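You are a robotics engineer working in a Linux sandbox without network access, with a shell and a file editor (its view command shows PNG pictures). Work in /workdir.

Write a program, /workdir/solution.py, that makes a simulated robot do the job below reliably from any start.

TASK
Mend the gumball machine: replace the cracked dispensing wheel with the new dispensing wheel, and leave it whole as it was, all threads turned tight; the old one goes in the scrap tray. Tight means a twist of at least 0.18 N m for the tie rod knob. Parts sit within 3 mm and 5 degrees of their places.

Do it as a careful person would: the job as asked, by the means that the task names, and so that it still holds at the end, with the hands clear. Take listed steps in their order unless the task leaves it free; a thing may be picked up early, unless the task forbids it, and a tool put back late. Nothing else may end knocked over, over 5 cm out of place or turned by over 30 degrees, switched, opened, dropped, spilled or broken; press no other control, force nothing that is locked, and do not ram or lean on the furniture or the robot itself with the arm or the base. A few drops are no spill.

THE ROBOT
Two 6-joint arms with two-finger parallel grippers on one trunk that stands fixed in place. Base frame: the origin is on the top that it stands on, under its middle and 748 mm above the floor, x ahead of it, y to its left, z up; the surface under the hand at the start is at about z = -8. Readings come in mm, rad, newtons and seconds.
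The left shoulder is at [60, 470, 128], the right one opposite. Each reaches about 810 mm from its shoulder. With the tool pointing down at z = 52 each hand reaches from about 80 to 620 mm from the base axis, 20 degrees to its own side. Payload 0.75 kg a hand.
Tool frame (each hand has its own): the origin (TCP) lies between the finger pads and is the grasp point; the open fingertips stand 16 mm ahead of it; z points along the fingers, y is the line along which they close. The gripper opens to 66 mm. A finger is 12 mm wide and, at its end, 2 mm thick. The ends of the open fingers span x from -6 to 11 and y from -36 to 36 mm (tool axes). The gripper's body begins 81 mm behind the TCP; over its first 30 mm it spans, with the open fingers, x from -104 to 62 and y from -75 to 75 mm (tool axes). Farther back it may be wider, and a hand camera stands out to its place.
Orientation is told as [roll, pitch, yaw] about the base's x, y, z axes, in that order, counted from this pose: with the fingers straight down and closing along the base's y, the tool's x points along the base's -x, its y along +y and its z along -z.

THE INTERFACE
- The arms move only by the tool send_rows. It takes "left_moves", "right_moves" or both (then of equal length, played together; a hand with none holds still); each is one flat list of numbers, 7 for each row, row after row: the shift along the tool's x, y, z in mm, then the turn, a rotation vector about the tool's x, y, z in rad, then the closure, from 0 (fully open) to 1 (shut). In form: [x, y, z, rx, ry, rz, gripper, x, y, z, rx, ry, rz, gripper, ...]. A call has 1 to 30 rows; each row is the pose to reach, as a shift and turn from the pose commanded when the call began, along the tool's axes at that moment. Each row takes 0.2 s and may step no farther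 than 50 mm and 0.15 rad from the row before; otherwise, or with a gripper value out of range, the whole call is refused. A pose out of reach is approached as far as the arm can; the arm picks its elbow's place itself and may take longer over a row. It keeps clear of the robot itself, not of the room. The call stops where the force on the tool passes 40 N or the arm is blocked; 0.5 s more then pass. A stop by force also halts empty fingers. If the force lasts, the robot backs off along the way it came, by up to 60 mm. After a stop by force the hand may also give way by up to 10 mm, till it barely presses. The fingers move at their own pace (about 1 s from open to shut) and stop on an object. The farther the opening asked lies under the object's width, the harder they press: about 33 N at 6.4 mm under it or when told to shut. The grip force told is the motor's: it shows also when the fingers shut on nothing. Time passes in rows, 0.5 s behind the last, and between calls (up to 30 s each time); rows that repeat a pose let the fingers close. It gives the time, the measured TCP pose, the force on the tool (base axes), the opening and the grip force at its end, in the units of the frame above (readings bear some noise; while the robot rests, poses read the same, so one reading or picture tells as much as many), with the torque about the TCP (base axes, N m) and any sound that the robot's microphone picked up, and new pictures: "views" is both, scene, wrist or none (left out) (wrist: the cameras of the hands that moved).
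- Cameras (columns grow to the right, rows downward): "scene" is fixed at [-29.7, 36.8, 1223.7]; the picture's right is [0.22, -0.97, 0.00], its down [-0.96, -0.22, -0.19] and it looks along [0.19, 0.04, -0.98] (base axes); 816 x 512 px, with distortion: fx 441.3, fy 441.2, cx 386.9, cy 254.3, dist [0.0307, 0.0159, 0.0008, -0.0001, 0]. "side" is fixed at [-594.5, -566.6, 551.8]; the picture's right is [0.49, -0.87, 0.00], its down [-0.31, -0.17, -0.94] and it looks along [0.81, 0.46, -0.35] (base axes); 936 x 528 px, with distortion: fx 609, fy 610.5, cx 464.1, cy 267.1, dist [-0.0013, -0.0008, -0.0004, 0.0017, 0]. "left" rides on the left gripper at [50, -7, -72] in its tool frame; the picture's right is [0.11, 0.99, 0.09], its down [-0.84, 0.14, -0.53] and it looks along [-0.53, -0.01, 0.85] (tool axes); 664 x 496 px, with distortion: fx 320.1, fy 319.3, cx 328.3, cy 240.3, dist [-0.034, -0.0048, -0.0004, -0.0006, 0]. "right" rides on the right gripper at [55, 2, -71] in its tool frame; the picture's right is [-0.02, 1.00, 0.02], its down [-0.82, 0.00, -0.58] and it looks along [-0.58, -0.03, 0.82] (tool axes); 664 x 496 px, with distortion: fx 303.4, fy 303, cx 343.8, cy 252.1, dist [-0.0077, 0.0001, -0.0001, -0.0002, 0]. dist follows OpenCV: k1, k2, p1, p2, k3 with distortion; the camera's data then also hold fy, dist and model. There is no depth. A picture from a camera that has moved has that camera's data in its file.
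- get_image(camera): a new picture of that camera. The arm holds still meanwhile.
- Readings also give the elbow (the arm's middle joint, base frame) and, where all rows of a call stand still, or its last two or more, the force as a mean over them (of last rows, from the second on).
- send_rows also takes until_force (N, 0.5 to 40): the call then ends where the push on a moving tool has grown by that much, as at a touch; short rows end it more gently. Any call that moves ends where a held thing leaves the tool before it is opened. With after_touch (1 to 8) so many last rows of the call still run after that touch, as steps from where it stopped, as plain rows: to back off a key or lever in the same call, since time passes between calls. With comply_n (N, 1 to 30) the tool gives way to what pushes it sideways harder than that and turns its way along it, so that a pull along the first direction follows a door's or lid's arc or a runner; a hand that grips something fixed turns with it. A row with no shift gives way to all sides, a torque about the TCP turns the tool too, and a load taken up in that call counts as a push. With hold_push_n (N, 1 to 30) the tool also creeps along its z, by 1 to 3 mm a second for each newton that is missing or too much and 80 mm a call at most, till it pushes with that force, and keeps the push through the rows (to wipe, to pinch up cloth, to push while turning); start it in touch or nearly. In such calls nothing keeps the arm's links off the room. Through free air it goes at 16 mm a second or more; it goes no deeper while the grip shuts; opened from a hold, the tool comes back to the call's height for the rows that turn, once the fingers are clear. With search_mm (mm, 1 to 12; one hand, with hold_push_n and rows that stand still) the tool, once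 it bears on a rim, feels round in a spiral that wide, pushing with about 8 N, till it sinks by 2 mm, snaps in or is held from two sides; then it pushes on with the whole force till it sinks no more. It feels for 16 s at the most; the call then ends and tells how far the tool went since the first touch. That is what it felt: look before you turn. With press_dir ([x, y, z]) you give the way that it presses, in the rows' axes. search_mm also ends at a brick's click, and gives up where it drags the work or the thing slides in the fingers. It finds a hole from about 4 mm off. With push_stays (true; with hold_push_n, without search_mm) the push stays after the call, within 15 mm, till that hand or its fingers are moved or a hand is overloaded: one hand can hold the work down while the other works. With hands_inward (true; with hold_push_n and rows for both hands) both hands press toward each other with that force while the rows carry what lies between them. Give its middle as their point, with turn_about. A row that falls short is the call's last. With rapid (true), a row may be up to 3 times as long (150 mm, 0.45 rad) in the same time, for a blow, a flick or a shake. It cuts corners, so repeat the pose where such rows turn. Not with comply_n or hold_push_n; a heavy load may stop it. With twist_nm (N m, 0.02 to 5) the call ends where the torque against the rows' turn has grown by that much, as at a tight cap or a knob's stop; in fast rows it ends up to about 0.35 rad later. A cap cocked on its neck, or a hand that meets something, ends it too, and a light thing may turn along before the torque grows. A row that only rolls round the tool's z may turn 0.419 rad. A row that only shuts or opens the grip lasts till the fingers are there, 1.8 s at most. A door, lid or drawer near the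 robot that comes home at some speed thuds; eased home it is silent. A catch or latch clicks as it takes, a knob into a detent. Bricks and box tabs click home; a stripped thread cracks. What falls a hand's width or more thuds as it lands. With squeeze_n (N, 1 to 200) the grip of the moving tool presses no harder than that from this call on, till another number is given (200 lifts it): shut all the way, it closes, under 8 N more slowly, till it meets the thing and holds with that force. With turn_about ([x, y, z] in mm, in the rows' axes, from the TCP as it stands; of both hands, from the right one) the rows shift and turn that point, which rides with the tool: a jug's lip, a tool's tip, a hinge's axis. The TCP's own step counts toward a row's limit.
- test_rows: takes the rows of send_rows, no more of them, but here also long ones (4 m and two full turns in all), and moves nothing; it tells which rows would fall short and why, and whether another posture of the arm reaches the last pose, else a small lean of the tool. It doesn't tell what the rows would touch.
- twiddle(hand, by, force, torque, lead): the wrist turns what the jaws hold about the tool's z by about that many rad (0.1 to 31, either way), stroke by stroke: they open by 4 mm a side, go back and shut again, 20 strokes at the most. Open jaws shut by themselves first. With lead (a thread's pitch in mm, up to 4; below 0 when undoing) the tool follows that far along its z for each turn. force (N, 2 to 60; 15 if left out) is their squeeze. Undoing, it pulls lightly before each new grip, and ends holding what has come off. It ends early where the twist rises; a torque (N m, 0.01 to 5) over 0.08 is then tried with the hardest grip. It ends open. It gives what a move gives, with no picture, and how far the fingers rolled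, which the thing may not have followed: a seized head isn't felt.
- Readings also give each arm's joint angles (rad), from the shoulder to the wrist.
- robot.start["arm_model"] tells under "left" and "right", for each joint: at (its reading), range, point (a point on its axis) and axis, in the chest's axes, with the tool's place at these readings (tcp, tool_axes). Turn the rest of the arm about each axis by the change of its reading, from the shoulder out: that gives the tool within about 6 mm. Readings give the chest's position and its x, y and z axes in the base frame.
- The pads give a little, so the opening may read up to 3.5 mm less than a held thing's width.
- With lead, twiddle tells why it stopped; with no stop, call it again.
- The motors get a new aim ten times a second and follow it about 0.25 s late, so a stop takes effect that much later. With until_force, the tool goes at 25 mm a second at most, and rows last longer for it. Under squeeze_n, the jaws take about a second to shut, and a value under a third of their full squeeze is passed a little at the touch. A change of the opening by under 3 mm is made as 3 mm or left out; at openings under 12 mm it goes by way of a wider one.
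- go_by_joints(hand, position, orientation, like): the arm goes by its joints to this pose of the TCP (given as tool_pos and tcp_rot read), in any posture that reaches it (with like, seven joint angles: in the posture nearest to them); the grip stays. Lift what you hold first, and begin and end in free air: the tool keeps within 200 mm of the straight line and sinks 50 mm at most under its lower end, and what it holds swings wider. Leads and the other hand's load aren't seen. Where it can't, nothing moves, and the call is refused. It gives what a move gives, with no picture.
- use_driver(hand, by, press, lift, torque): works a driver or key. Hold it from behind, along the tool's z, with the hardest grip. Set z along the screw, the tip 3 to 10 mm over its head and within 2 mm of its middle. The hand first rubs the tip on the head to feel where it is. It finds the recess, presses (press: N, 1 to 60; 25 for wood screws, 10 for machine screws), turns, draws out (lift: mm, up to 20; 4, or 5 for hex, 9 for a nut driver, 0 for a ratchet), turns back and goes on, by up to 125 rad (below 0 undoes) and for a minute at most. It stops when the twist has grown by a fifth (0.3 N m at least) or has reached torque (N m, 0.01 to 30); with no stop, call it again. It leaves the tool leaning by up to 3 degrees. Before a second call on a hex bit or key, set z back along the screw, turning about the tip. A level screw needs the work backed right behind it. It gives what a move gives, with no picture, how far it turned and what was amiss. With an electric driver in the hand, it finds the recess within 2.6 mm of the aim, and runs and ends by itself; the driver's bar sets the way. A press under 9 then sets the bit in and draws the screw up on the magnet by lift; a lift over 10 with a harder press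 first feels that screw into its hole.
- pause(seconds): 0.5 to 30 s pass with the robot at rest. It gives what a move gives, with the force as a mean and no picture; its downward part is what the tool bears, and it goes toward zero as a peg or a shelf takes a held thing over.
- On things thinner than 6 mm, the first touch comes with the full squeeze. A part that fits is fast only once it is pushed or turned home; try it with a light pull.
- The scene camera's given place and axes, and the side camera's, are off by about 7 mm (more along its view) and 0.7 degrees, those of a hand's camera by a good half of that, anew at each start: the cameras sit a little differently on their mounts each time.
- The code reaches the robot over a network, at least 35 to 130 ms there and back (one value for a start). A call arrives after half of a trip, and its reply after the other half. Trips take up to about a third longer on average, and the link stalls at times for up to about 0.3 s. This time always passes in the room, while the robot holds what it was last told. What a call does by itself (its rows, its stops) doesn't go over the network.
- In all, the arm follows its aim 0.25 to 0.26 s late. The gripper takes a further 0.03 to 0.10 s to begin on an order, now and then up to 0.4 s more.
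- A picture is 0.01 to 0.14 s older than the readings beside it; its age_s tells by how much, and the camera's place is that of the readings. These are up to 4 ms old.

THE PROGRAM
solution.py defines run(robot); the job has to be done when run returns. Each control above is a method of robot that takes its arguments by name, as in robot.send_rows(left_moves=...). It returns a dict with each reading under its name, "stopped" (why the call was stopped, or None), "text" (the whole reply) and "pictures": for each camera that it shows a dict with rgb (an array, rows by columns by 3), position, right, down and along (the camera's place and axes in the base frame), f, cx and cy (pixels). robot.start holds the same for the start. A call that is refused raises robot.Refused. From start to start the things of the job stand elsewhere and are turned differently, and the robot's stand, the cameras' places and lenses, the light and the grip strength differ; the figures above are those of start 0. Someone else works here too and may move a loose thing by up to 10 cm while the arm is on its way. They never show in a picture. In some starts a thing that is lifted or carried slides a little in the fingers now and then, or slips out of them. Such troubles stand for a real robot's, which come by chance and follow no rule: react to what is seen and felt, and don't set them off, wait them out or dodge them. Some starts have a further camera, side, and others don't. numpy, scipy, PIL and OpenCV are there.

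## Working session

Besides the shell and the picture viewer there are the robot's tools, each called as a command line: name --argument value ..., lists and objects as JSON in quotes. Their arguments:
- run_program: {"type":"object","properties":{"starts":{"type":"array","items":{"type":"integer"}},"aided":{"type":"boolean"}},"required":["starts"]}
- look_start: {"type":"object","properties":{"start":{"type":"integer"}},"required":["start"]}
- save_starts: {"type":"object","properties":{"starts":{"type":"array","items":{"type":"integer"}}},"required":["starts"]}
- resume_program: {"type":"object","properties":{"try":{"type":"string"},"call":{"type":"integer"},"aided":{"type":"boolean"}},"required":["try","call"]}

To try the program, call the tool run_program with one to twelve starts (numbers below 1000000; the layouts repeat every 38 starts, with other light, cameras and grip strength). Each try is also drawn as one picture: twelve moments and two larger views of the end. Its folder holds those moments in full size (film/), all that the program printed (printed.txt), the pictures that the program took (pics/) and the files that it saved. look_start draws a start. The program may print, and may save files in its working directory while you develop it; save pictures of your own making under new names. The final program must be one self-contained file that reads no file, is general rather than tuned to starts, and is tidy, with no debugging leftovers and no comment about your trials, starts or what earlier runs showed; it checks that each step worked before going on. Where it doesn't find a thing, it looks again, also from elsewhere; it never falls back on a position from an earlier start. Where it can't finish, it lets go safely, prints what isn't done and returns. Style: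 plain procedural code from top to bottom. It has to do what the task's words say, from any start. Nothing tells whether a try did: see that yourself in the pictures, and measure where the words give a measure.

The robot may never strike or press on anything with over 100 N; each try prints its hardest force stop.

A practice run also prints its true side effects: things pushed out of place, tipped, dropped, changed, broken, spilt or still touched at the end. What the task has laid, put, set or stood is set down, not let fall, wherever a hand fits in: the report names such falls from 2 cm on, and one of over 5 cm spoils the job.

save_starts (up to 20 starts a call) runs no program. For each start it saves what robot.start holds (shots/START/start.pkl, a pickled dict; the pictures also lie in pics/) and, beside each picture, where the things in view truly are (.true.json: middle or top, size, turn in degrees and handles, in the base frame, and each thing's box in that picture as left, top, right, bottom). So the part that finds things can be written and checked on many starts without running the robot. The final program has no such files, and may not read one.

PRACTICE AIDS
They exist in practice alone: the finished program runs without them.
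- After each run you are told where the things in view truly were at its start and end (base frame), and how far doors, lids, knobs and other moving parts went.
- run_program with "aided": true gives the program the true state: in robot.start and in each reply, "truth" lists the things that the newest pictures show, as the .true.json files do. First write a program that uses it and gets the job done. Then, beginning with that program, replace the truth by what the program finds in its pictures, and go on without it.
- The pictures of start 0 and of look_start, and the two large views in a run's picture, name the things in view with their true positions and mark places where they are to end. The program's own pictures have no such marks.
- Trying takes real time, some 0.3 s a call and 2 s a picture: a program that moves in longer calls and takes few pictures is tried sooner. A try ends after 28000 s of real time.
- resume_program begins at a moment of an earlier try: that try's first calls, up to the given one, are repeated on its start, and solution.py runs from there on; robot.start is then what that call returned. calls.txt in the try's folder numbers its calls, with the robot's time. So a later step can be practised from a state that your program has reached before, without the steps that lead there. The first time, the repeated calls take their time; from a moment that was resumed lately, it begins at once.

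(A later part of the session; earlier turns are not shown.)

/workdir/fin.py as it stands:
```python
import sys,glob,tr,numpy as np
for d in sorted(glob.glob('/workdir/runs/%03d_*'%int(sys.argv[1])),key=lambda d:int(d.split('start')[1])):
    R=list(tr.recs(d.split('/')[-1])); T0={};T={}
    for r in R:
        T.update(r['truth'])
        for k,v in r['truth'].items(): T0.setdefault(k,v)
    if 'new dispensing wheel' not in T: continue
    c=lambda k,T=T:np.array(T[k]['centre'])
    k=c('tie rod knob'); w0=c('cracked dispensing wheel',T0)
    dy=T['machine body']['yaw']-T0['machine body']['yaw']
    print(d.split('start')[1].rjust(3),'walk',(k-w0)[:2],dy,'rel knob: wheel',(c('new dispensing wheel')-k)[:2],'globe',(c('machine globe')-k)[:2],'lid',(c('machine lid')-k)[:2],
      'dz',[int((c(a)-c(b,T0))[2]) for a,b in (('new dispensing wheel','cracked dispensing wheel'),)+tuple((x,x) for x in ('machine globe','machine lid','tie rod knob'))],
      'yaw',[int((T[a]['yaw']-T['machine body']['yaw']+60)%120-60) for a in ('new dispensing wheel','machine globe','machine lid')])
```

```bash
cd /workdir; python3 st.py 031; python3 fin.py 031; cat runs/031_start96/log.txt | cut -c1-200 | head -120
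```

```text
78 t669.0 F13 ?w?w?t?n?s free rod:S lid:T glo:T old:Y<old#247 0.47> new:M<new#282 x>(1) glo:M(1) lid:M(7)(0) rod:M(-18)(-0)<rod#420 0.58> notfree tight0.38
81 t681.6 F14 ?w?w<who#35 0.64>?t?n<new#45 x>?s free rod:S lid:T glo:T<tra#235 0.67> old:Y new:M<new#281 0.49><new#281 x>(1) glo:M(1) lid:M(-0) rod:M(-22)(2)<rod#413 0.55> notfree tight0.35
 78 walk [-2.  0.] -1.0 rel knob: wheel [0. 0.] globe [-1.  0.] lid [0. 0.] dz [0, 0, 0, 0] yaw [0, -3, 1]
 81 walk [ 2. -1.] -2.0 rel knob: wheel [-1. -1.] globe [-1.  1.] lid [-1.  0.] dz [0, 0, 0, 0] yaw [0, 2, -2]
 84 walk [-15. 316.] 0.0 rel knob: wheel [  14. -317.] globe [  59. -283.] lid [ 128. -157.] dz [0, -840, -195, -94] yaw [0, -1, 26]
 89 walk [1. 1.] 0.0 rel knob: wheel [0. 1.] globe [-1.  1.] lid [-1.  0.] dz [0, 0, 0, 0] yaw [0, 0, 3]
 92 walk [0. 1.] 0.0 rel knob: wheel [0. 0.] globe [0. 0.] lid [0. 1.] dz [0, 0, 0, 0] yaw [0, -1, 0]
 93 walk [1. 1.] 0.0 rel knob: wheel [-1. -1.] globe [0. 1.] lid [-1.  1.] dz [0, 0, 0, 0] yaw [0, 4, -3]
 96 walk [1. 0.] 0.0 rel knob: wheel [ -38. -123.] globe [0. 0.] lid [0. 0.] dz [-86, 0, 0, 0] yaw [-37, 0, 0]
 99 walk [-2. -2.] -3.0 rel knob: wheel [-1. -1.] globe [0. 1.] lid [0. 1.] dz [0, 0, 0, 0] yaw [1, 1, 0]
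101 walk [1. 0.] 0.0 rel knob: wheel [-2.  0.] globe [-1.  1.] lid [0. 1.] dz [0, 0, 0, 0] yaw [0, -1, 2]
104 walk [ 4. -2.] -3.0 rel knob: wheel [ 0. -1.] globe [-1.  0.] lid [-1.  0.] dz [0, 0, 0, 0] yaw [0, 1, 3]
105 walk [ 3. -1.] 0.0 rel knob: wheel [1. 0.] globe [0. 0.] lid [-1.  0.] dz [0, 0, 0, 0] yaw [0, -2, 1]
109 walk [ 0. -2.] 0.0 rel knob: wheel [ 0. -1.] globe [1. 1.] lid [1. 1.] dz [0, 0, 0, 0] yaw [0, 0, -4]
   0.0 #0  calibrate()
   0.8 #1    . l n1 P[301.2 469.2 351.4] h0.00 l0.01 F[2.4, 0.8, 2.0] T[0.04, 0.08, -0.01] gap 66.0 gf 0 
   0.8 #2    travel(left P[106.8 301.4 330. ] h-1.30 l0.12)
   5.9 #3      . l n22 P[106.1 301.9 327.8] h-1.30 l0.11 F[0.1, -1.8, 2.5] T[0.05, 0.05, 0.09] gap 66.0 gf 0 
   7.1 #5    . r n1 P[ 268.3 -231.9  355.2] h0.00 l0.02 F[0.9, 1.3, 2.0] T[-0.05, 0.06, 0.0] gap 66.0 gf 0 
   7.1 #6    travel(right P[ 106.8 -301.4  330. ] h1.30 l0.12)
  11.4 #7      . r n18 P[ 105.7 -300.9  328.3] h1.30 l0.12 F[1.7, 1.9, 2.8] T[0.01, 0.02, -0.01] gap 66.0 gf 0 
  11.4 #8    search(whole machine )
  11.4 #9      recognize(whole machine v9) -> sight(0.92 n71) [151.9 -14.9 7.2 | -2.8 2.6 1.1 | 0.935 1.00 1.00]
  11.4 #9      travel(left P[103.5 240.6 330. ] h-1.38 l0.12)
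  14.2 #10        . l n5 P[100.4 239.3 328.1] h-1.40 l0.12 F[-0.3, 2.3, -3.5] T[0.06, -0.05, -0.05] gap 66.0 gf 0 
  14.2 #11      locate(whole machine v11  20) -> sight(0.91 n74) [150.8 -10.9 5.4 | -2.7 2.9 1.0 | 0.930 1.00 1.00]
  14.2 #11    search -> sight(0.91 n74) 
  14.2 #11    search(whole machine )
  14.2 #12      recognize(whole machine v12) -> sight(0.93 n90) [217.1 16.9 5.7 | -0.3 -4.4 -89.3 | 0.923 1.00 1.00]
  14.2 #12      travel(right P[ 137.3 -230.5  330. ] h1.26 l0.12)
  16.8 #13        . r n5 P[ 135.9 -229.6  329.1] h1.27 l0.11 F[-1.4, -2.5, -3.7] T[-0.08, 0.02, -0.05] gap 66.0 gf 0 
  16.8 #14      locate(whole machine v14  20) -> sight(0.90 n97) [213.7 14.6 4.2 | -0.4 -4.7 -88.8 | 0.918 1.00 1.00]
  16.8 #14    search -> sight(0.90 n97) 
  16.8 #14    travel(left P[131.4 113.1 266.4] h-1.36 l0.30)
  19.0 #15      . l n7 P[130.1 112.  264.1] h-1.36 l0.29 F[-1.4, 3.7, -1.7] T[0.06, -0.02, -0.06] gap 66.0 gf 0 
  19.0 #16    locate(whole machine v16  28) -> None [156.6 29.2 -3.7 | 0.0 0.0 -56.8 | 0.952 1.00 1.00]
  19.0 #16    travel(left P[108.6 109.4 262.8] h-1.48 l0.35)
  20.8 #17      . l n5 P[109.7 108.8 260.4] h-1.48 l0.34 F[0.6, -1.6, 2.5] T[-0.02, 0.0, -0.07] gap 66.0 gf 0 
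  20.8 #18    locate(whole machine v18  28) -> None [156.6 29.2 -3.7 | 0.0 0.0 -56.8 | 0.952 1.00 1.00]
  20.8 #18    travel(left P[ 46.9 123.3 213.3] h-0.76 l0.75)
  23.7 #19      . l n11 P[ 47.7 123.  210. ] h-0.77 l0.76 F[0.0, -0.5, 1.9] T[-0.01, 0.05, -0.08] gap 66.0 gf 0 
  23.7 #20    locate(whole machine v20  28) -> None [156.6 29.2 -3.7 | 0.0 0.0 -56.8 | 0.952 1.00 1.00]
  23.7 #20    travel(left P[117.2 177.7 198.4] h-1.36 l0.85)
  26.5 #21      . l n10 P[116.8 178.  194. ] h-1.35 l0.84 F[-0.4, -3.3, 1.6] T[0.02, 0.03, 0.04] gap 66.0 gf 0 
  26.5 #22    locate(whole machine v22  28) -> None [156.6 29.2 -3.7 | 0.0 0.0 -56.8 | 0.952 1.00 1.00]
  26.5 #22    travel(left P[198.4 150.5 233.8] h-1.96 l0.60)
  29.3 #23      . l n10 P[197.1 152.1 232.1] h-1.95 l0.60 F[-3.3, 1.5, -1.8] T[-0.02, 0.05, 0.08] gap 66.0 gf 0 
  29.3 #24    locate(whole machine v24  28) -> None [156.6 29.2 -3.7 | 0.0 0.0 -56.8 | 0.952 1.00 1.00]
  29.3 #24    travel(left P[154.1 118.4 265.4] h-1.23 l0.35)
  32.3 #25      . l n11 P[154.9 118.5 265.3] h-1.23 l0.34 F[-1.6, 3.8, -2.8] T[-0.05, -0.04, -0.04] gap 66.0 gf 0 
  32.3 #26    locate(whole machine v26  28) -> None [156.6 29.2 -3.7 | 0.0 0.0 -56.8 | 0.952 1.00 1.00]
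  32.3 #26    travel(left P[ 97.4 299.1 330. ] h-1.36 l0.12)
  34.9 #27      . l n9 P[ 97.5 300.2 330.5] h-1.36 l0.12 F[1.3, 0.6, -1.8] T[-0.05, 0.01, -0.08] gap 66.0 gf 0 
  34.9 #27  travel(right P[  93.2 -298.2  330. ] h1.38 l0.12)
  36.5 #28    . r n5 P[  92.5 -299.2  328.8] h1.38 l0.12 F[1.5, 1.6, 2.1] T[0.07, 0.04, 0.02] gap 66.0 gf 0 
  36.5 #28  END cpu 3Traceback (most recent call last):
  File "/workdir/st.py", line 9, in <module>
    if m: out.append({'into_stand':'S','onto_table':'T','into_tray':'Y','into_machine':'M','take':' '+m[2][:3]+':','recover':'SLIP','search':'?'+m[2][0],'find_again':'AGAIN'}[m[1]])
                     ~~~~~~~~~~~~~~~~~~~~~~~~~~~~~~~~~~~~~~~~~~~~~~~~~~~~~~~~~~~~~~~~~~~~~~~~~~~~~~~~~~~~~~~~~~~~~~~~~~~~~~~~~~~~~~~~~~~~~~~~~~~~~~~~~~~~~~~~~~~~~~~~~~~~~~~~~^^^^^^
KeyError: 'into_place'
```

```bash
cd /workdir && cat dev/e_find.py
```

```text
# ---------------------------------------------------------------- finding things

CELL = 4.0
GRID = np.stack(np.meshgrid(np.arange(-200, 640, CELL), np.arange(-600, 600, CELL)), -1)
# Per thing: the height and radius at which it shows from above, the turn after which it looks the same,
# and how freely a fit may change its pose.
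LOOKS = {"whole machine": (50, 70, np.pi / 2, [40, 40, 15, 0.06, 0.06, 0.5, 0.05]),
         "machine": (50, 70, np.pi / 2, [20, 20, 1, 0, 0, 0.3]),
         "old wheel": (12, 42, 2 * np.pi / 3, [20, 20, 1.5, 0, 0, 0.5]),
         "new wheel": (12, 42, 2 * np.pi / 3, [20, 20, 1.5, 0, 0, 0.5]),
         "globe": (104, 36, 0.1, [20, 20, 1.5]),
         "lid": (12, 36, 0.1, [20, 20, 1.5]),
         "stand": (35, 32, np.pi / 2, [20, 20, 0.5, 0, 0, 0.5]),
         "tray": (25, 70, np.pi, [20, 20, 0.5, 0, 0, 0.5, 0.08, 0.08, 0.1])}
# How far a hand's joint offsets and its camera's shift and turn are expected to be off.
ARM_SPREAD = [0.02, 0.01, 0.01, 0.04, 0.03, 0.05, 3.5, 3, 3.5, 0.004, 0.004, 0.004]


def plan_view(view, height):
    """The picture as seen from above on the grid at a height, black where it shows nothing."""
    points = apply(np.linalg.inv(camera_pose(view)), np.dstack([GRID, np.full(GRID.shape[:2], height)]))
    return sample(cv2.blur(view["rgb"], (3, 3)), project(view, points), border=cv2.BORDER_CONSTANT)


def unlike_table(plan):
    """From 0 to 1, how much warmer than the blue table top each cell is, and which cells are bright enough to tell."""
    blue = plan[..., 2] - plan[..., 0]
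    table = np.median(plan[blue >= np.percentile(blue[plan.sum(2) > 0], 80)], axis=0)
    warmer = (warmth(plan) - warmth(table))[..., 0] / max(-warmth(table)[0], 0.2)
    return np.clip(2 * warmer - 0.6, 0, 1), plan.max(2) > 0.5 * table.max()


def candidates(name, view):
    """The likeliest places for a thing: islands of its size that stand out from the table."""
    height, radius = np.array(LOOKS[name][:2]) * KNOWN[name][6]
    plan = plan_view(view, KNOWN[name][2] + height)
    marked = redness(plan)[..., 0] if tone_of(name) is redness else np.multiply(*unlike_table(plan))
    steps = np.arange(-25, 26) * CELL
    distance = np.hypot(*np.meshgrid(steps, steps))
    inner, outer = distance < radius, (distance > radius + 6) & (distance < radius + 28)
    score = cv2.filter2D(marked, -1, inner / inner.sum() - outer / outer.sum())
    score[np.linalg.norm(GRID - shoulder(view["hand"])[:2], axis=2) > 660] = 0
    for twin in ("old wheel", "new wheel"):
        if name.endswith("wheel") and twin != name and twin in KNOWN:
            score[np.linalg.norm(GRID - KNOWN[twin][:2], axis=2) < 55] = 0
    for _ in range(4):
        place = GRID[np.unravel_index(score.argmax(), score.shape)]
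        if score.max() > 0.03:
            yield place
        score[np.linalg.norm(GRID - place, axis=2) < 1.3 * radius] = 0


def recognize(name, view, places=None):
    """Try a thing at likely places in a picture, turned every way. Returns the best sight or None."""
    known, (period, spread) = KNOWN[name], LOOKS[name][2:]
    guesses = [np.r_[place, known[2], 0, 0, known[5] + wrap(extra, period), known[6:]]
               for place in places or candidates(name, view) for extra in np.arange(0, period, 0.4)]
    return try_guesses(name, view, guesses, spread, 0.6)


def sweep(hands):
    """Bring the hands' cameras over more and more of the table, at last the remaining hand's too."""
    stops = [(1.3, 175), (1.75, 100), (0.85, 100), (1.75, 290), (1.3, 290), (0.85, 290), (0.4, 290)]
    for group in (hands, set(HANDS) - set(hands)):
        for (bearing, radius), hand in itertools.product(stops, group):
            overlook(hand, -np.sign(shoulder(hand)[1]) * bearing, radius)
            yield hand


def look_down_at(hand, place, short):
    """The view of a place from high above, with the hand so many mm short of it."""
    bearing, distance = polar(hand, place)
    overlook(hand, bearing, np.clip(distance - short, 100, 380))
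    return shoot(hand)


def search(name, hands):
    """Sweep the table till a thing shows; an empty hand makes sure by an aimed look."""
    guess = KNOWN.pop(name)
    for hand in sweep(hands):
        KNOWN[name] = guess
        sights = [recognize(name, shoot(hand))]
        if sights[0] and not held_by(hand):
            view = look_down_at(hand, KNOWN[name], 260 if "machine" in name else 120)
            sights.append(locate(name, [view], LOOKS[name][3], 20))
        if all(sights) and np.mean([sight["agreement"] for sight in sights]) > 0.72:
            return sights[-1]
        del KNOWN[name]
    raise Stuck("the %s is nowhere to be seen" % name)


def search_table(name, hands, scale):
    yaw = KNOWN[name][5] if name in KNOWN else 0.0
    KNOWN[name] = np.array([0, 0, STATE["table"], 0, 0, yaw, scale, 1, 1])
    return search(name, hands)


def look_at(hand, target, distance, twist=0.0, lean=0.0, spin=0.0):
    """Picture a target just above the fingertips, about as asked. Returns a list of that view, or an empty one."""
    for farther, flatter in ((1, 0), (1.15, 0), (1, 0.2), (0.87, 0), (1.3, 0), (1.3, 0.2), (1, -0.25), (1.5, 0)):
        axes = hand_axes(polar(hand, target)[0] + twist, lean + flatter, spin)
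        pose = frame(target - axes @ apply(STATE["mount"][hand], farther * distance * np.array([0, -0.2, 0.98])), axes)
        if ease(hand, pose) > 0 and clearance(apply(pose, GRIPPER)) > 30:
            STATE["grip"][hand] = 0.0
            travel(hand, pose)
            return [shoot(hand)]
    return []


def fit_fingers(hand, prior):
    """Learn a camera's place from the dark fingers, taking the brighter of two backgrounds everywhere."""
    set_gap(hand, 66)
    first = shoot(hand)
    overlook(hand, -np.sign(shoulder(hand)[1]) * 1.3)
    view, fits = shoot(hand), []
    view["rgb"] = np.maximum(view["rgb"], first["rgb"])
    for depth in (0, -6, 6):
        KNOWN[hand] = depth * np.eye(12)[8]
        sight = fit([(view, "fingers")], {hand: prior}, 30, (30, 20, 10, 5, 3))[0]
        fits.append((agreement(sight), sight, KNOWN[hand]))
    _, sight, KNOWN[hand] = max(fits, key=lambda entry: entry[0])
    return sight


def calibrate():
    """Find the machine, and use it and the fingers as patterns to learn the joints' and cameras' errors."""
    name = "whole machine"
    priors = {hand: (np.zeros(12), ARM_SPREAD) for hand in HANDS}
    priors[name] = (np.array([0, 0, 0, 0, 0, 0, 0.93, 1, 1]), [1000, 1000, 10, 0, 0, 10, 0.06])
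    KNOWN[name], sights = priors[name][0].copy(), []

    def learn(sight):
        sights.append(sight)
        KNOWN[name][3:5] = 0
        for tolerance in (200, 3):
            adjust(sights, priors, tolerance)

    sights += [fit_fingers(hand, priors[hand]) for hand in HANDS]
    for hand in HANDS:
        learn(search(name, [hand]))
    for hand in HANDS:
        KNOWN["machine"], seen = KNOWN[name].copy(), 0
        stack_up(["old wheel", "globe", "lid", "rod"])
        middle = apply(scaled_pose(name), 125 * UP)
        for angles in ((0, 0.3, 0), (0.5, 0.35, 0.6), (0.6, 0.75, 0), (0, 0.85, 0), (-0.6, 0.6, 0), (-0.5, 0.35, -0.6)):
            for view in look_at(hand, middle, 260, *np.multiply(angles, [-1, 1, -1] if hand == "right" else 1)):
                sight = locate(name, [view], [15, 15, 10, 0.03, 0.03, 0.05, 0.02], 28)
                if sight:
                    learn(sight)
                    seen += 1
        rest(hand)
        if seen < 2:
            raise Stuck("the %s hand cannot see the machine well enough" % hand)
    fit([(sight["view"], sight["name"]) for sight in sights], priors, 0, (4, 3))
    KNOWN["machine"], STATE["table"] = KNOWN[name].copy(), KNOWN[name][2]
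    stack_up(STATE["stack"])


def sight_machine(hand):
    """Look at the machine from near by with the working hand, and learn how the resting one errs from afar."""
    rest(other(hand))
    watched = watch_machine(other(hand))
    before, covered = KNOWN["machine"].copy(), "globe" in STATE["stack"]
    for twist in (0, 0.3, -0.3):
        views = look_at(hand, apply(scaled_pose("machine"), 85 * UP), 190 + 70 * covered, twist, 0.3 + 0.3 * covered)
        if views and locate("machine", views, LOOKS["machine"][3], 20):
            error = (KNOWN["machine"] - before)[:2]
            if watched and np.linalg.norm(error) < 8:
                STATE["squint"][other(hand)] += error
            return carry_stack(before)
    raise Stuck("the machine cannot be made out")


def watch_machine(hand, doubt=0.0):
    """Follow the machine with a resting hand's camera, unless it has shifted by less than the doubt."""
    before, view = KNOWN["machine"].copy(), shoot(hand)
    sight = locate("machine", [view], [20, 20, 0, 0, 0, 0.3], least=0.6) or recognize("machine", view)
    KNOWN["machine"][:2] += STATE["squint"][hand]
    if not sight or np.linalg.norm(KNOWN["machine"][:2] - before[:2]) < doubt:
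        KNOWN["machine"] = before
    carry_stack(before)
    return sight


def carry_stack(before):
    """Move the beliefs about the stacked parts along with the one about the machine."""
    change = pose_of("machine") @ np.linalg.inv(unpack(before))
    for name in STATE["stack"]:
        KNOWN[name][:6] = pack(change @ unpack(KNOWN[name]))


def sight_tray(hand):
    """Look closely at the tray; if it has gone, search for it."""
    views = look_at(hand, KNOWN["tray"][:3] + 25 * UP, 260)
    if not (views and locate("tray", views, LOOKS["tray"][3], 28, 0.6)):
        search_table("tray", [hand], KNOWN["tray"][6])


def find_free_spot(hand, name, suits=None):
    """A bare and roomy piece of table near the machine where the hand can set a part down."""
    radius = BULK[name][0][0] * KNOWN["machine"][6] + 35
    spots = []
    for place in GRID[::5, ::5].reshape(-1, 2):
        spot = np.r_[place, STATE["table"]]
        room = clearance(spot[None] - 200 * UP) - radius if 270 < polar(hand, spot)[1] < 480 else 0
        if room > 0:
            spots.append((np.linalg.norm(spot - KNOWN["machine"][:3]) - 4 * min(room, 50), spot))
    bare, looked = np.zeros(GRID.shape[:2], bool), []
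    for _, spot in sorted(spots, key=lambda entry: entry[0]):
        bearing = polar(hand, spot)[0]
        pose = grasp_pose(name, frame(spot), bearing)
        if min(ease(hand, pose), ease(hand, way_off(pose)[1])) < 12 or (suits and not suits(hand, spot)):
            continue
        if all(abs(bearing - done) > 0.15 for done in looked):
            overlook(hand, bearing, 260)
            warm, bright = unlike_table(plan_view(shoot(hand), STATE["table"]))
            bare |= bright & (warm < 0.5)
            looked.append(bearing)
        if bare[np.linalg.norm(GRID - spot[:2], axis=2) < radius].mean() > 0.985:
            return spot
    raise Stuck("there is no free spot for the %s" % name)
```

```bash
cd /workdir && cat dev/a_geo.py dev/b_shapes.py dev/c_see.py
```

```text
import contextlib
import itertools

import cv2
import numpy as np
from scipy.spatial.transform import Rotation

HANDS = ("left", "right")
UP = np.array([0.0, 0.0, 1.0])
DOWNWARD = np.diag([-1.0, 1.0, -1.0])

# The robot, its newest readings, what the hands hold and which parts are stacked on the machine.
STATE = {}
# What is believed at present. Per hand: six joint offsets, then its camera's shift and turn.
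# Per thing: its foot point (the rod's top), tilts about x and y, yaw, scale, and stretch along its x and z.
KNOWN = {}


class Stuck(Exception):
    """The job cannot go on."""


class Slipped(Exception):
    """The held part has left the fingers."""


# ---------------------------------------------------------------- geometry

def turn(vector):
    return cv2.Rodrigues(np.array(vector, float))[0]


def turn_vector(matrix):
    return Rotation.from_matrix(matrix).as_rotvec()


def frame(place, axes=np.eye(3)):
    pose = np.eye(4)
    pose[:3, :3], pose[:3, 3] = axes, place
    return pose


def shifted(pose, shift):
    return frame(pose[:3, 3] + shift, pose[:3, :3])


def level(heading):
    return np.array([np.cos(heading), np.sin(heading), 0.0])


def apply(pose, points):
    return np.asarray(points) @ pose[:3, :3].T + pose[:3, 3]


def unpack(six):
    return frame(six[:3], turn([six[3], six[4], 0]) @ turn(six[5] * UP))


def pack(pose):
    axis = np.cross(UP, pose[:3, 2])
    tilt = axis * np.arctan2(np.linalg.norm(axis), pose[2, 2]) / max(np.linalg.norm(axis), 1e-9)
    rest = turn(-tilt) @ pose[:3, :3]
    return np.r_[pose[:3, 3], tilt[:2], np.arctan2(rest[1, 0], rest[0, 0])]


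def wrap(angle, period=2 * np.pi):
    return (angle + period / 2) % period - period / 2


def forward(hand, joints, jacobian=False):
    """The tool's pose at six joint angles."""
    arm = STATE["arm"][hand]
    axes, shift, lines = np.eye(3), np.zeros(3), []
    for angle, point, axis in zip(joints - arm["at"], arm["point"], arm["axis"]):
        lines.append((axes @ axis, axes @ point + shift))
        step = turn(axis * angle)
        shift = shift + axes @ (point - step @ point)
        axes = axes @ step
    pose = frame(shift, axes) @ arm["tool"]
    if not jacobian:
        return pose
    axis, point = np.array(lines).transpose(1, 0, 2)
    return pose, np.c_[np.cross(axis, pose[:3, 3] - point), 300 * axis].T


def inverse(hand, pose, joints):
    """Joint angles near the given ones for a tool pose, and by how much they miss it."""
    joints = np.array(joints, float)
    for _ in range(60):
        now, jacobian = forward(hand, joints, True)
        miss = np.r_[pose[:3, 3] - now[:3, 3], 300 * turn_vector(pose[:3, :3] @ now[:3, :3].T)]
        if np.abs(miss).max() < 0.01:
            break
        step = np.linalg.solve(jacobian.T @ jacobian + 4 * np.eye(6), jacobian.T @ miss)
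        joints += step * min(1, 0.3 / np.abs(step).max())
    return joints, np.abs(miss).max()


def read_pose(hand):
    reading = STATE["reading"]
    axes = Rotation.from_euler("xyz", reading[hand + "_tcp_rot"]).as_matrix() @ DOWNWARD
    return frame(reading[hand + "_tool_pos"], axes)


def note(reading):
    """Keep a reply's readings, with joint angles refined from the finer pose readings."""
    STATE["reading"], STATE["joints"] = reading, {}
    for hand in HANDS:
        joints = np.delete(reading[hand + "_joint angles"], 2) * STATE["arm"][hand]["sense"]
        STATE["joints"][hand] = inverse(hand, read_pose(hand), joints)[0]
    return reading


def tool(hand, moment=STATE):
    """Where the tool truly is, by the present calibration."""
    return forward(hand, moment["joints"][hand] + KNOWN[hand][:6])


def pose_of(name, moment=STATE):
    """Where a thing is, now or at the moment of a view; a held part rides with its hand."""
    pose = unpack(KNOWN[name])
    if name in moment["held"]:
        hand, undo_grasp = moment["held"][name]
        pose = tool(hand, moment) @ undo_grasp @ pose
    return pose


def load_arms(start):
    """Read the arms' models, counting the joints of the mirrored arm the same way round as the other's."""
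    chest = frame(start["chest position"])
    STATE["arm"] = {}
    for hand in HANDS:
        model = start["arm_model"][hand]
        arm = {key: np.delete(model[key], 2, axis=0) for key in ("at", "range", "point", "axis")}
        arm["point"] = apply(chest, arm["point"])
        arm["sense"] = np.where([1, 0, 0, 1, 0, 1], np.sign(arm["axis"][0, 2]), 1)
        arm["at"] *= arm["sense"]
        arm["axis"] *= (arm["sense"] / np.linalg.norm(arm["axis"], axis=1))[:, None]
        axes = Rotation.from_matrix(np.transpose(model["tool_axes"])).as_matrix()
        arm["tool"] = chest @ frame(model["tcp"], axes)
        STATE["arm"][hand] = arm
        KNOWN[hand] = np.zeros(12)
    note(start)




# ---------------------------------------------------------------- the things' shapes

def ring(radius, height, centre=(0, 0), sides=48):
    angles = np.arange(sides) * 2 * np.pi / sides
    return np.c_[centre[0] + radius * np.cos(angles), centre[1] + radius * np.sin(angles), np.full(sides, height)]


def lathe(*profile):
    """Stacked circles, each given as (radius, height)."""
    return np.concatenate([ring(*step) for step in profile])


def slab(*profile):
    """Stacked rounded rectangles, each given as (half length, half width, corner radius, height)."""
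    quarter = ring(1, 0, sides=16)[:5]
    return np.concatenate([(quarter * corner + [long - corner, wide - corner, height]) * [sx, sy, 1]
                           for long, wide, corner, height in profile for sx in (1, -1) for sy in (1, -1)])


def band(radius, low, high):
    lower, upper = ring(radius, low), ring(radius, high)
    return [(np.array([lower[i], lower[i - 1], upper[i], upper[i - 1]]), 1) for i in range(len(lower))]


def finger_shape(gap, margin=0.0):
    """The fingers in the tool frame: their sharp front parts, then rough rear parts."""
    front = np.array([[9.18, 0, 15.74], [9.18, 1.61, 15.74], [-0.63, 0, 15.79], [-23.84, 6.29, -50],
                      [17.3, 19.51, -25], [17.3, 0, -25]]) + [0, gap / 2 - 0.56, 0]
    rear = front[[4, 3, 3, 4, 3]] + [[0.3, 0, 1], [0, -0.3, 1], [-5, -2, -35], [14, 70, -10], [0, 90, -25]]
    if margin:
        front = np.concatenate([front + margin * np.array(way) for way in ([1, 1, 1], [1, -1, 1], [-1, -1, 1])])
    return [(piece * [1, side, 1], mark) for piece, mark in ((front, 1), (rear, -1)) for side in (1, -1)]


# A shape lists convex pieces from back to front, in mm at scale 1, each with a mark. Edges show where
# the marks differ; the ground has the mark 0, and a piece with -1 only hides what is behind it.
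BODY = [(slab((72.5, 72.5, 33, 0), (73.2, 73.2, 33, 12.7), (61.8, 61.8, 18.6, 17)), 1),
        (slab((61.8, 61.8, 18.6, 17), (59.9, 59.9, 26.7, 92)), 1),
        (lathe((60.3, 92), (60.3, 106.7), (57.4, 112.2)), 1)]
BULB = lathe((50, 0), (51.5, 22), (63, 43), (65, 61), (61, 81), (50, 96), (36, 103))
COVERED_BODY = BODY + [(lathe((58.5, 112), (58.5, 120)), -1), (BULB + 109 * UP, -1)]
LID = [(lathe((34.7, 0), (34.7, 8)), 1), (lathe((35.35, 8), (35.35, 11.6), (34.1, 13)), 1),
       (lathe((19.1, 13), (19.1, 26), (17.4, 27.8)), 1)]
ROD_LENGTH = 154
SHAFT = [(lathe((1, -ROD_LENGTH), (3.1, 4 - ROD_LENGTH), (3.1, -20)), 1)]
KNOB = [(lathe((10, -21), (10, -16.5)), -1), (lathe((15.5, -16.5), (15.5, -0.6), (15.1, 0)), 2), (ring(15.1, 0), 3)]
WHEEL = [(lathe((41.4, 0), (41.4, 11.5)), 0), (ring(41.4, 11.5), 2),
         *[(ring(11.2, 11.5, centre[1::-1], 24), 1) for centre in ring(27.4, 0, sides=3)],
         (lathe((15.5, 11.5), (15.5, 30)), -1), (ring(13, 30), 2), (ring(8.26, 29.9), 1)]
SHAPES = {
    "whole machine": COVERED_BODY + [(lathe((38, 208), (39.5, 218), (39.5, 236), (23, 250)), 0),
                                     (lathe((31.5, 210.5), (31.5, 216)), 1), (lathe((32.6, 216), (32.6, 220)), -1),
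                                     *[(points + 219.7 * UP, 1) for points, _ in LID],
                                     (lathe((16.5, 247), (16.5, 270)), -1)],
    "machine": COVERED_BODY,
    "open machine": BODY + [(ring(57.1, 114.2), 0), (ring(51, 113.7), 1),
                            (lathe((45, 100), (45, 112), (20, 132)), -1)],
    "old wheel": WHEEL,
    "new wheel": WHEEL,
    "globe": [(BULB, 0)] + band(31.35, 101.7, 107.35),
    "lid": LID,
    "seated lid": [(lathe((32.5, -11), (32.5, 0)), -1)] + LID,
    "rod": SHAFT + KNOB,
    "shaft": SHAFT + [(lathe((17, -22), (17, 0)), -1)],
    "seated rod": KNOB,
    "stand": [(slab((26.9, 26.9, 0.5, 0), (26.9, 26.9, 0.5, 53.3)), 1), (slab((26.9, 26.9, 0.5, 53.3)), 2),
              (slab((3.9, 3.9, 0.1, 53.3)), 0)],
    "tray": [(slab((72, 58, 8, 0), (74, 60, 8, 35)), 1)],
}


def shape_of(name, view):
    name = view.get("detail", name)
    if name == "fingers":
        return finger_shape(view["gap"])
    if name == "machine" and "globe" not in view["stack"]:
        return SHAPES["open machine"]
    return SHAPES["seated " + name if name in ("lid", "rod") and name in view["stack"] else name]


# ---------------------------------------------------------------- fitting shapes to pictures

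def redness(rgb):
    red, green = rgb[..., :1], rgb[..., 1:2]
    return np.clip((red - green) / (red + green + 15) / 0.35, 0, 1)


def warmth(rgb):
    red, blue = rgb[..., :1], rgb[..., 2:]
    return (red - blue) / (red + blue + 15) / 0.25


def darkness(rgb):
    return -rgb.sum(-1, keepdims=True) / 800


def contrast(rgb):
    """A tone of three channels, whose edges count whichever way they go."""
    return np.log(rgb + 10)


def tone_of(name):
    if name.endswith("machine") or name in ("lid", "globe"):
        return redness
    return {"fingers": darkness, "tray": warmth}.get(name, contrast)


def make_view(hand, picture):
    """A hand camera's undistorted picture with the state that belongs to it."""
    lens = np.array([[picture["f"], 0, picture["cx"]],
                     [0, picture.get("fy", picture["f"]), picture["cy"]], [0, 0, 1]])
    rgb = np.ascontiguousarray(picture["rgb"], np.float32)
    maps = cv2.initUndistortRectifyMap(lens, np.array(picture.get("dist", np.zeros(5)), float), None, lens,
                                       rgb.shape[1::-1], cv2.CV_32FC1)
    axes = Rotation.from_matrix(np.transpose([picture["right"], picture["down"], picture["along"]])).as_matrix()
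    STATE["mount"].setdefault(hand, np.linalg.inv(read_pose(hand)) @ frame(picture["position"], axes))
    return {"hand": hand, "lens": lens, "rgb": cv2.remap(rgb, *maps, cv2.INTER_LINEAR, None, cv2.BORDER_REPLICATE),
            "gap": STATE["reading"][hand + "_finger_gap"], "joints": STATE["joints"],
            "held": dict(STATE["held"]), "stack": list(STATE["stack"]), "slopes": {}}


def shoot(hand):
    return make_view(hand, STATE["robot"].get_image(camera=hand)["pictures"][hand])


def camera_pose(view):
    fix, mount = KNOWN[view["hand"]], STATE["mount"][view["hand"]]
    return tool(view["hand"], view) @ frame(mount[:3, 3] + fix[6:9], turn(fix[9:]) @ mount[:3, :3])


def scaled_pose(name, moment=STATE):
    scale, long, tall = KNOWN[name][6:]
    return pose_of(name, moment) @ np.diag([scale * long, scale, scale * tall, 1])


def to_camera(view, name):
    """From the coordinates of a thing's shape to the camera's."""
    pose = tool(view["hand"], view) if name == "fingers" else scaled_pose(name, view)
    return np.linalg.inv(camera_pose(view)) @ pose


def project(view, points):
    flat = points[..., :2] / np.maximum(points[..., 2:], 3.0)
    return flat * view["lens"].diagonal()[:2] + view["lens"][:2, 2]


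def sample(image, pixels, how=cv2.INTER_LINEAR, border=cv2.BORDER_REPLICATE):
    return cv2.remap(image, pixels.astype(np.float32), None, how, borderMode=border)


def outline(view, name, spacing):
    """The points of a thing's visible edges, and the picture directions in which the mark falls there."""
    height, width = view["rgb"].shape[:2]
    pieces, pose = shape_of(name, view), to_camera(view, name)
    layers = [(apply(pose, points), mark) for points, mark in pieces]
    above = view["stack"][view["stack"].index(name):] if name in view["stack"] else []
    for cover in {*above, *view["held"], "fingers"} - {name}:
        shape, pose = finger_shape(view["gap"], 1.5) if cover == "fingers" else SHAPES[cover], to_camera(view, cover)
        layers += [(apply(pose, points), -1) for points, _ in shape]
    owner, hulls = np.zeros((height, width), np.uint8), []
    for index, (points, _) in enumerate(layers):
        pixels = np.clip(project(view, points), -4000, 4000)
        hull = cv2.convexHull(pixels.astype(np.float32), returnPoints=False)[:, 0]
        cv2.fillConvexPoly(owner, np.round(pixels[hull] * 8).astype(np.int32), index + 1, shift=3)
        hulls.append((pixels, hull))
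    marks = np.array([0] + [mark for _, mark in layers])
    spots, normals = [], []
    for index, ((points, mark), (pixels, hull)) in enumerate(zip(pieces, hulls)):
        after = np.roll(hull, -1)
        side = pixels[after] - pixels[hull]
        length = np.linalg.norm(side, axis=1) + 1e-6
        along = np.arange(0, 0.999 * length.sum(), spacing)
        k = np.searchsorted(np.cumsum(length), along)
        share = (1 - (np.cumsum(length)[k] - along) / length[k])[:, None]
        at = pixels[hull[k]] + share * side[k]
        out = side[k, ::-1] * [1, -1] / length[k, None]
        inside, outside, beyond = sample(owner, at + np.multiply.outer([-1.2, 1.8, 3.5], out), cv2.INTER_NEAREST)
        keep = (inside == index + 1) & (marks[outside] == marks[beyond]) & (marks[outside] != mark)
        keep &= (np.minimum(marks[outside], mark) >= 0) & (at > 8).all(1) & (at < [width - 9, height - 9]).all(1)
        depth = np.maximum(layers[index][0][:, 2:], 3.0)
        share = share * depth[hull[k]] / (share * depth[hull[k]] + (1 - share) * depth[after[k]])
        spots.append((points[hull[k]] * (1 - share) + points[after[k]] * share)[keep])
        normals.append((out * np.sign(mark - marks[outside])[:, None])[keep])
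    return np.concatenate(spots), np.concatenate(normals)


def best_shift(view, tone, pixels, normals, span):
    """The shift in the picture that lays an outline best on the edges."""
    step = max(1.0, span / 14)
    if (tone, span) not in view["slopes"]:
        smooth = np.atleast_3d(cv2.GaussianBlur(tone(view["rgb"]), (0, 0), step))
        slopes = np.stack(np.gradient(smooth, axis=(1, 0)), -1) * np.float32(step)
        steepest = (slopes ** 2).sum(3).argmax(2)
        slope = np.take_along_axis(slopes, steepest[..., None, None], 2)[:, :, 0]
        view["slopes"] = {(tone, span): slope / (np.linalg.norm(slope, axis=2, keepdims=True) + 0.05)}
    steps = np.arange(-span, span + 0.1, step)
    shifts = np.stack(np.meshgrid(steps, steps), -1).reshape(-1, 2)
    falls = -(sample(view["slopes"][tone, span], pixels + shifts[:, None]) * normals).sum(2)
    score = (np.abs(falls) if tone is contrast else falls).mean(1)
    return shifts[np.argmax(score * (1 - 0.1 * (shifts ** 2).sum(1) / span ** 2))]


def find_edges(view, tone, pixels, normals, reach):
    """Along each normal, where the tone falls most steeply, and whether that is a real edge."""
    steps = np.arange(-reach - 3, reach + 3.1, 0.5)
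    line = pixels[:, None] + steps[:, None] * normals[:, None]
    across = (normals[:, ::-1] * [1, -1])[:, None]
    rgb = np.mean([sample(view["rgb"], line + k * across) for k in (-1.3, 0, 1.3)], axis=0)
    tones = tone(rgb)
    fall = (tones[:, :-6] - tones[:, 6:])[:, 3:-3]
    fall = np.linalg.norm(fall, axis=2) if tone is contrast else fall[..., 0]
    best = np.argmax(fall * (1 - 0.4 * (steps[6:-6] / reach) ** 2), axis=1)
    rows, near = np.arange(len(best))[:, None], best[:, None] + np.arange(2, 11)
    change = rgb[rows, near - 1] - rgb[rows, near + 1]
    weight = np.maximum((change * change.sum(1, keepdims=True)).sum(2), 0) ** 2 + 1e-9
    offset = (weight * steps[near]).sum(1) / weight.sum(1)
    return pixels + offset[:, None] * normals, fall[rows[:, 0], best] > 0.1


def match(view, name, reach, span=0):
    """A sight: points of a thing's outline, paired with the edges that the picture shows near them."""
    spots, normals = outline(view, name, 2.0 if name == "rod" else 4.0)
    pairs = np.zeros((0, 7))
    if len(spots):
        pixels = project(view, apply(to_camera(view, name), spots))
        if span:
            pixels += best_shift(view, tone_of(name), pixels, normals, span)
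        edges, good = find_edges(view, tone_of(name), pixels, normals, reach)
        pairs = np.c_[spots, normals, edges][good]
    return {"view": view, "name": name, "pairs": pairs, "count": len(spots)}


def misfit(sight):
    view, pairs = sight["view"], sight["pairs"]
    pixels = project(view, apply(to_camera(view, sight["name"]), pairs[:, :3]))
    return ((pixels - pairs[:, 5:]) * pairs[:, 3:5]).sum(1)


def agreement(sight):
    """The share of the expected outline that lies on edges."""
    return np.sum(np.abs(misfit(sight)) < 1.4) / max(sight["count"], 30)


def adjust(sights, priors, tolerance):
    """Robust least squares on the beliefs named in priors, each given as (mean, spread)."""
    free = [(key, i) for key, (_, spread) in priors.items() for i in np.flatnonzero(spread)]
    mean, spread = (np.array([priors[key][k][i] for key, i in free], float) for k in (0, 1))
    for _ in range(3):
        normal = np.eye(len(free))
        pull = (np.array([KNOWN[key][i] for key, i in free]) - mean) / spread
        for sight in sights:
            view, name, error = sight["view"], sight["name"], misfit(sight)
            slopes = np.zeros((len(error), len(free) + 3))
            for column, (key, i) in enumerate(free):
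                if key in (name, view["hand"]):
                    KNOWN[key][i] += 1e-3 * spread[column]
                    slopes[:, column] = (misfit(sight) - error) * 1e3
                    KNOWN[key][i] -= 1e-3 * spread[column]
            if name != "fingers":
                # The joints' play shifts each picture's camera a little on its own.
                points, normals = apply(to_camera(view, name), sight["pairs"][:, :3]), sight["pairs"][:, 3:5]
                for k, nudge in enumerate(0.5 * np.eye(3)):
                    slopes[:, k - 3] = ((project(view, points + nudge) - project(view, points)) * normals).sum(1)
            weight = 1 / (1 + (error / tolerance) ** 2) ** 2 / np.clip(tolerance, 1.5, 3) ** 2
            full, side = slopes.T @ (slopes * weight[:, None]), slopes.T @ (error * weight)
            play = full[:-3, -3:] @ np.linalg.inv(full[-3:, -3:] + np.eye(3))
            normal += full[:-3, :-3] - play @ full[-3:, :-3]
            pull += side[:-3] - play @ side[-3:]
        for (key, i), step in zip(free, np.linalg.solve(normal, -pull) * spread):
            KNOWN[key][i] += step


def fit(targets, priors, span=0, reaches=(10, 6, 3, 3)):
    """Fit beliefs to (view, thing) targets from coarse to fine; returns the last sights."""
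    for reach in reaches:
        sights = [match(view, name, reach, span) for view, name in targets]
        if span:
            adjust(sights, priors, 2 * span)
        adjust(sights, priors, reach / 2.5)
        span = 0
    return sights


def locate(name, views, spread, span=14, least=0.5, reaches=(8, 5, 3, 3)):
    """Refine a thing's pose near where it is believed. Returns the best sight, or None if it is not there."""
    before = KNOWN[name].copy()
    sight = max(fit([(view, name) for view in views], {name: (before, spread)}, span, reaches), key=agreement)
    sight["agreement"], sight["pose"] = agreement(sight), KNOWN[name].copy()
    if sight["agreement"] >= least:
        return sight
    KNOWN[name] = before
    return None


def try_guesses(name, view, guesses, spread, least):
    """Fit a thing from several guessed poses and keep the best fit. Returns its sight or None."""
    before, sights = KNOWN[name], []
    for guess in guesses:
        KNOWN[name] = guess
        sight = locate(name, [view], spread, 20, least, (12, 8, 5, 3, 3))
        if sight and np.abs(sight["pose"][6:] / before[6:] - 1).max() < 0.25:
            sights.append(sight)
    best = max(sights, key=lambda sight: sight["agreement"] - 0.02 * abs(sight["pose"][5] - before[5]), default=None)
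    KNOWN[name] = best["pose"].copy() if best else before
    return best
```

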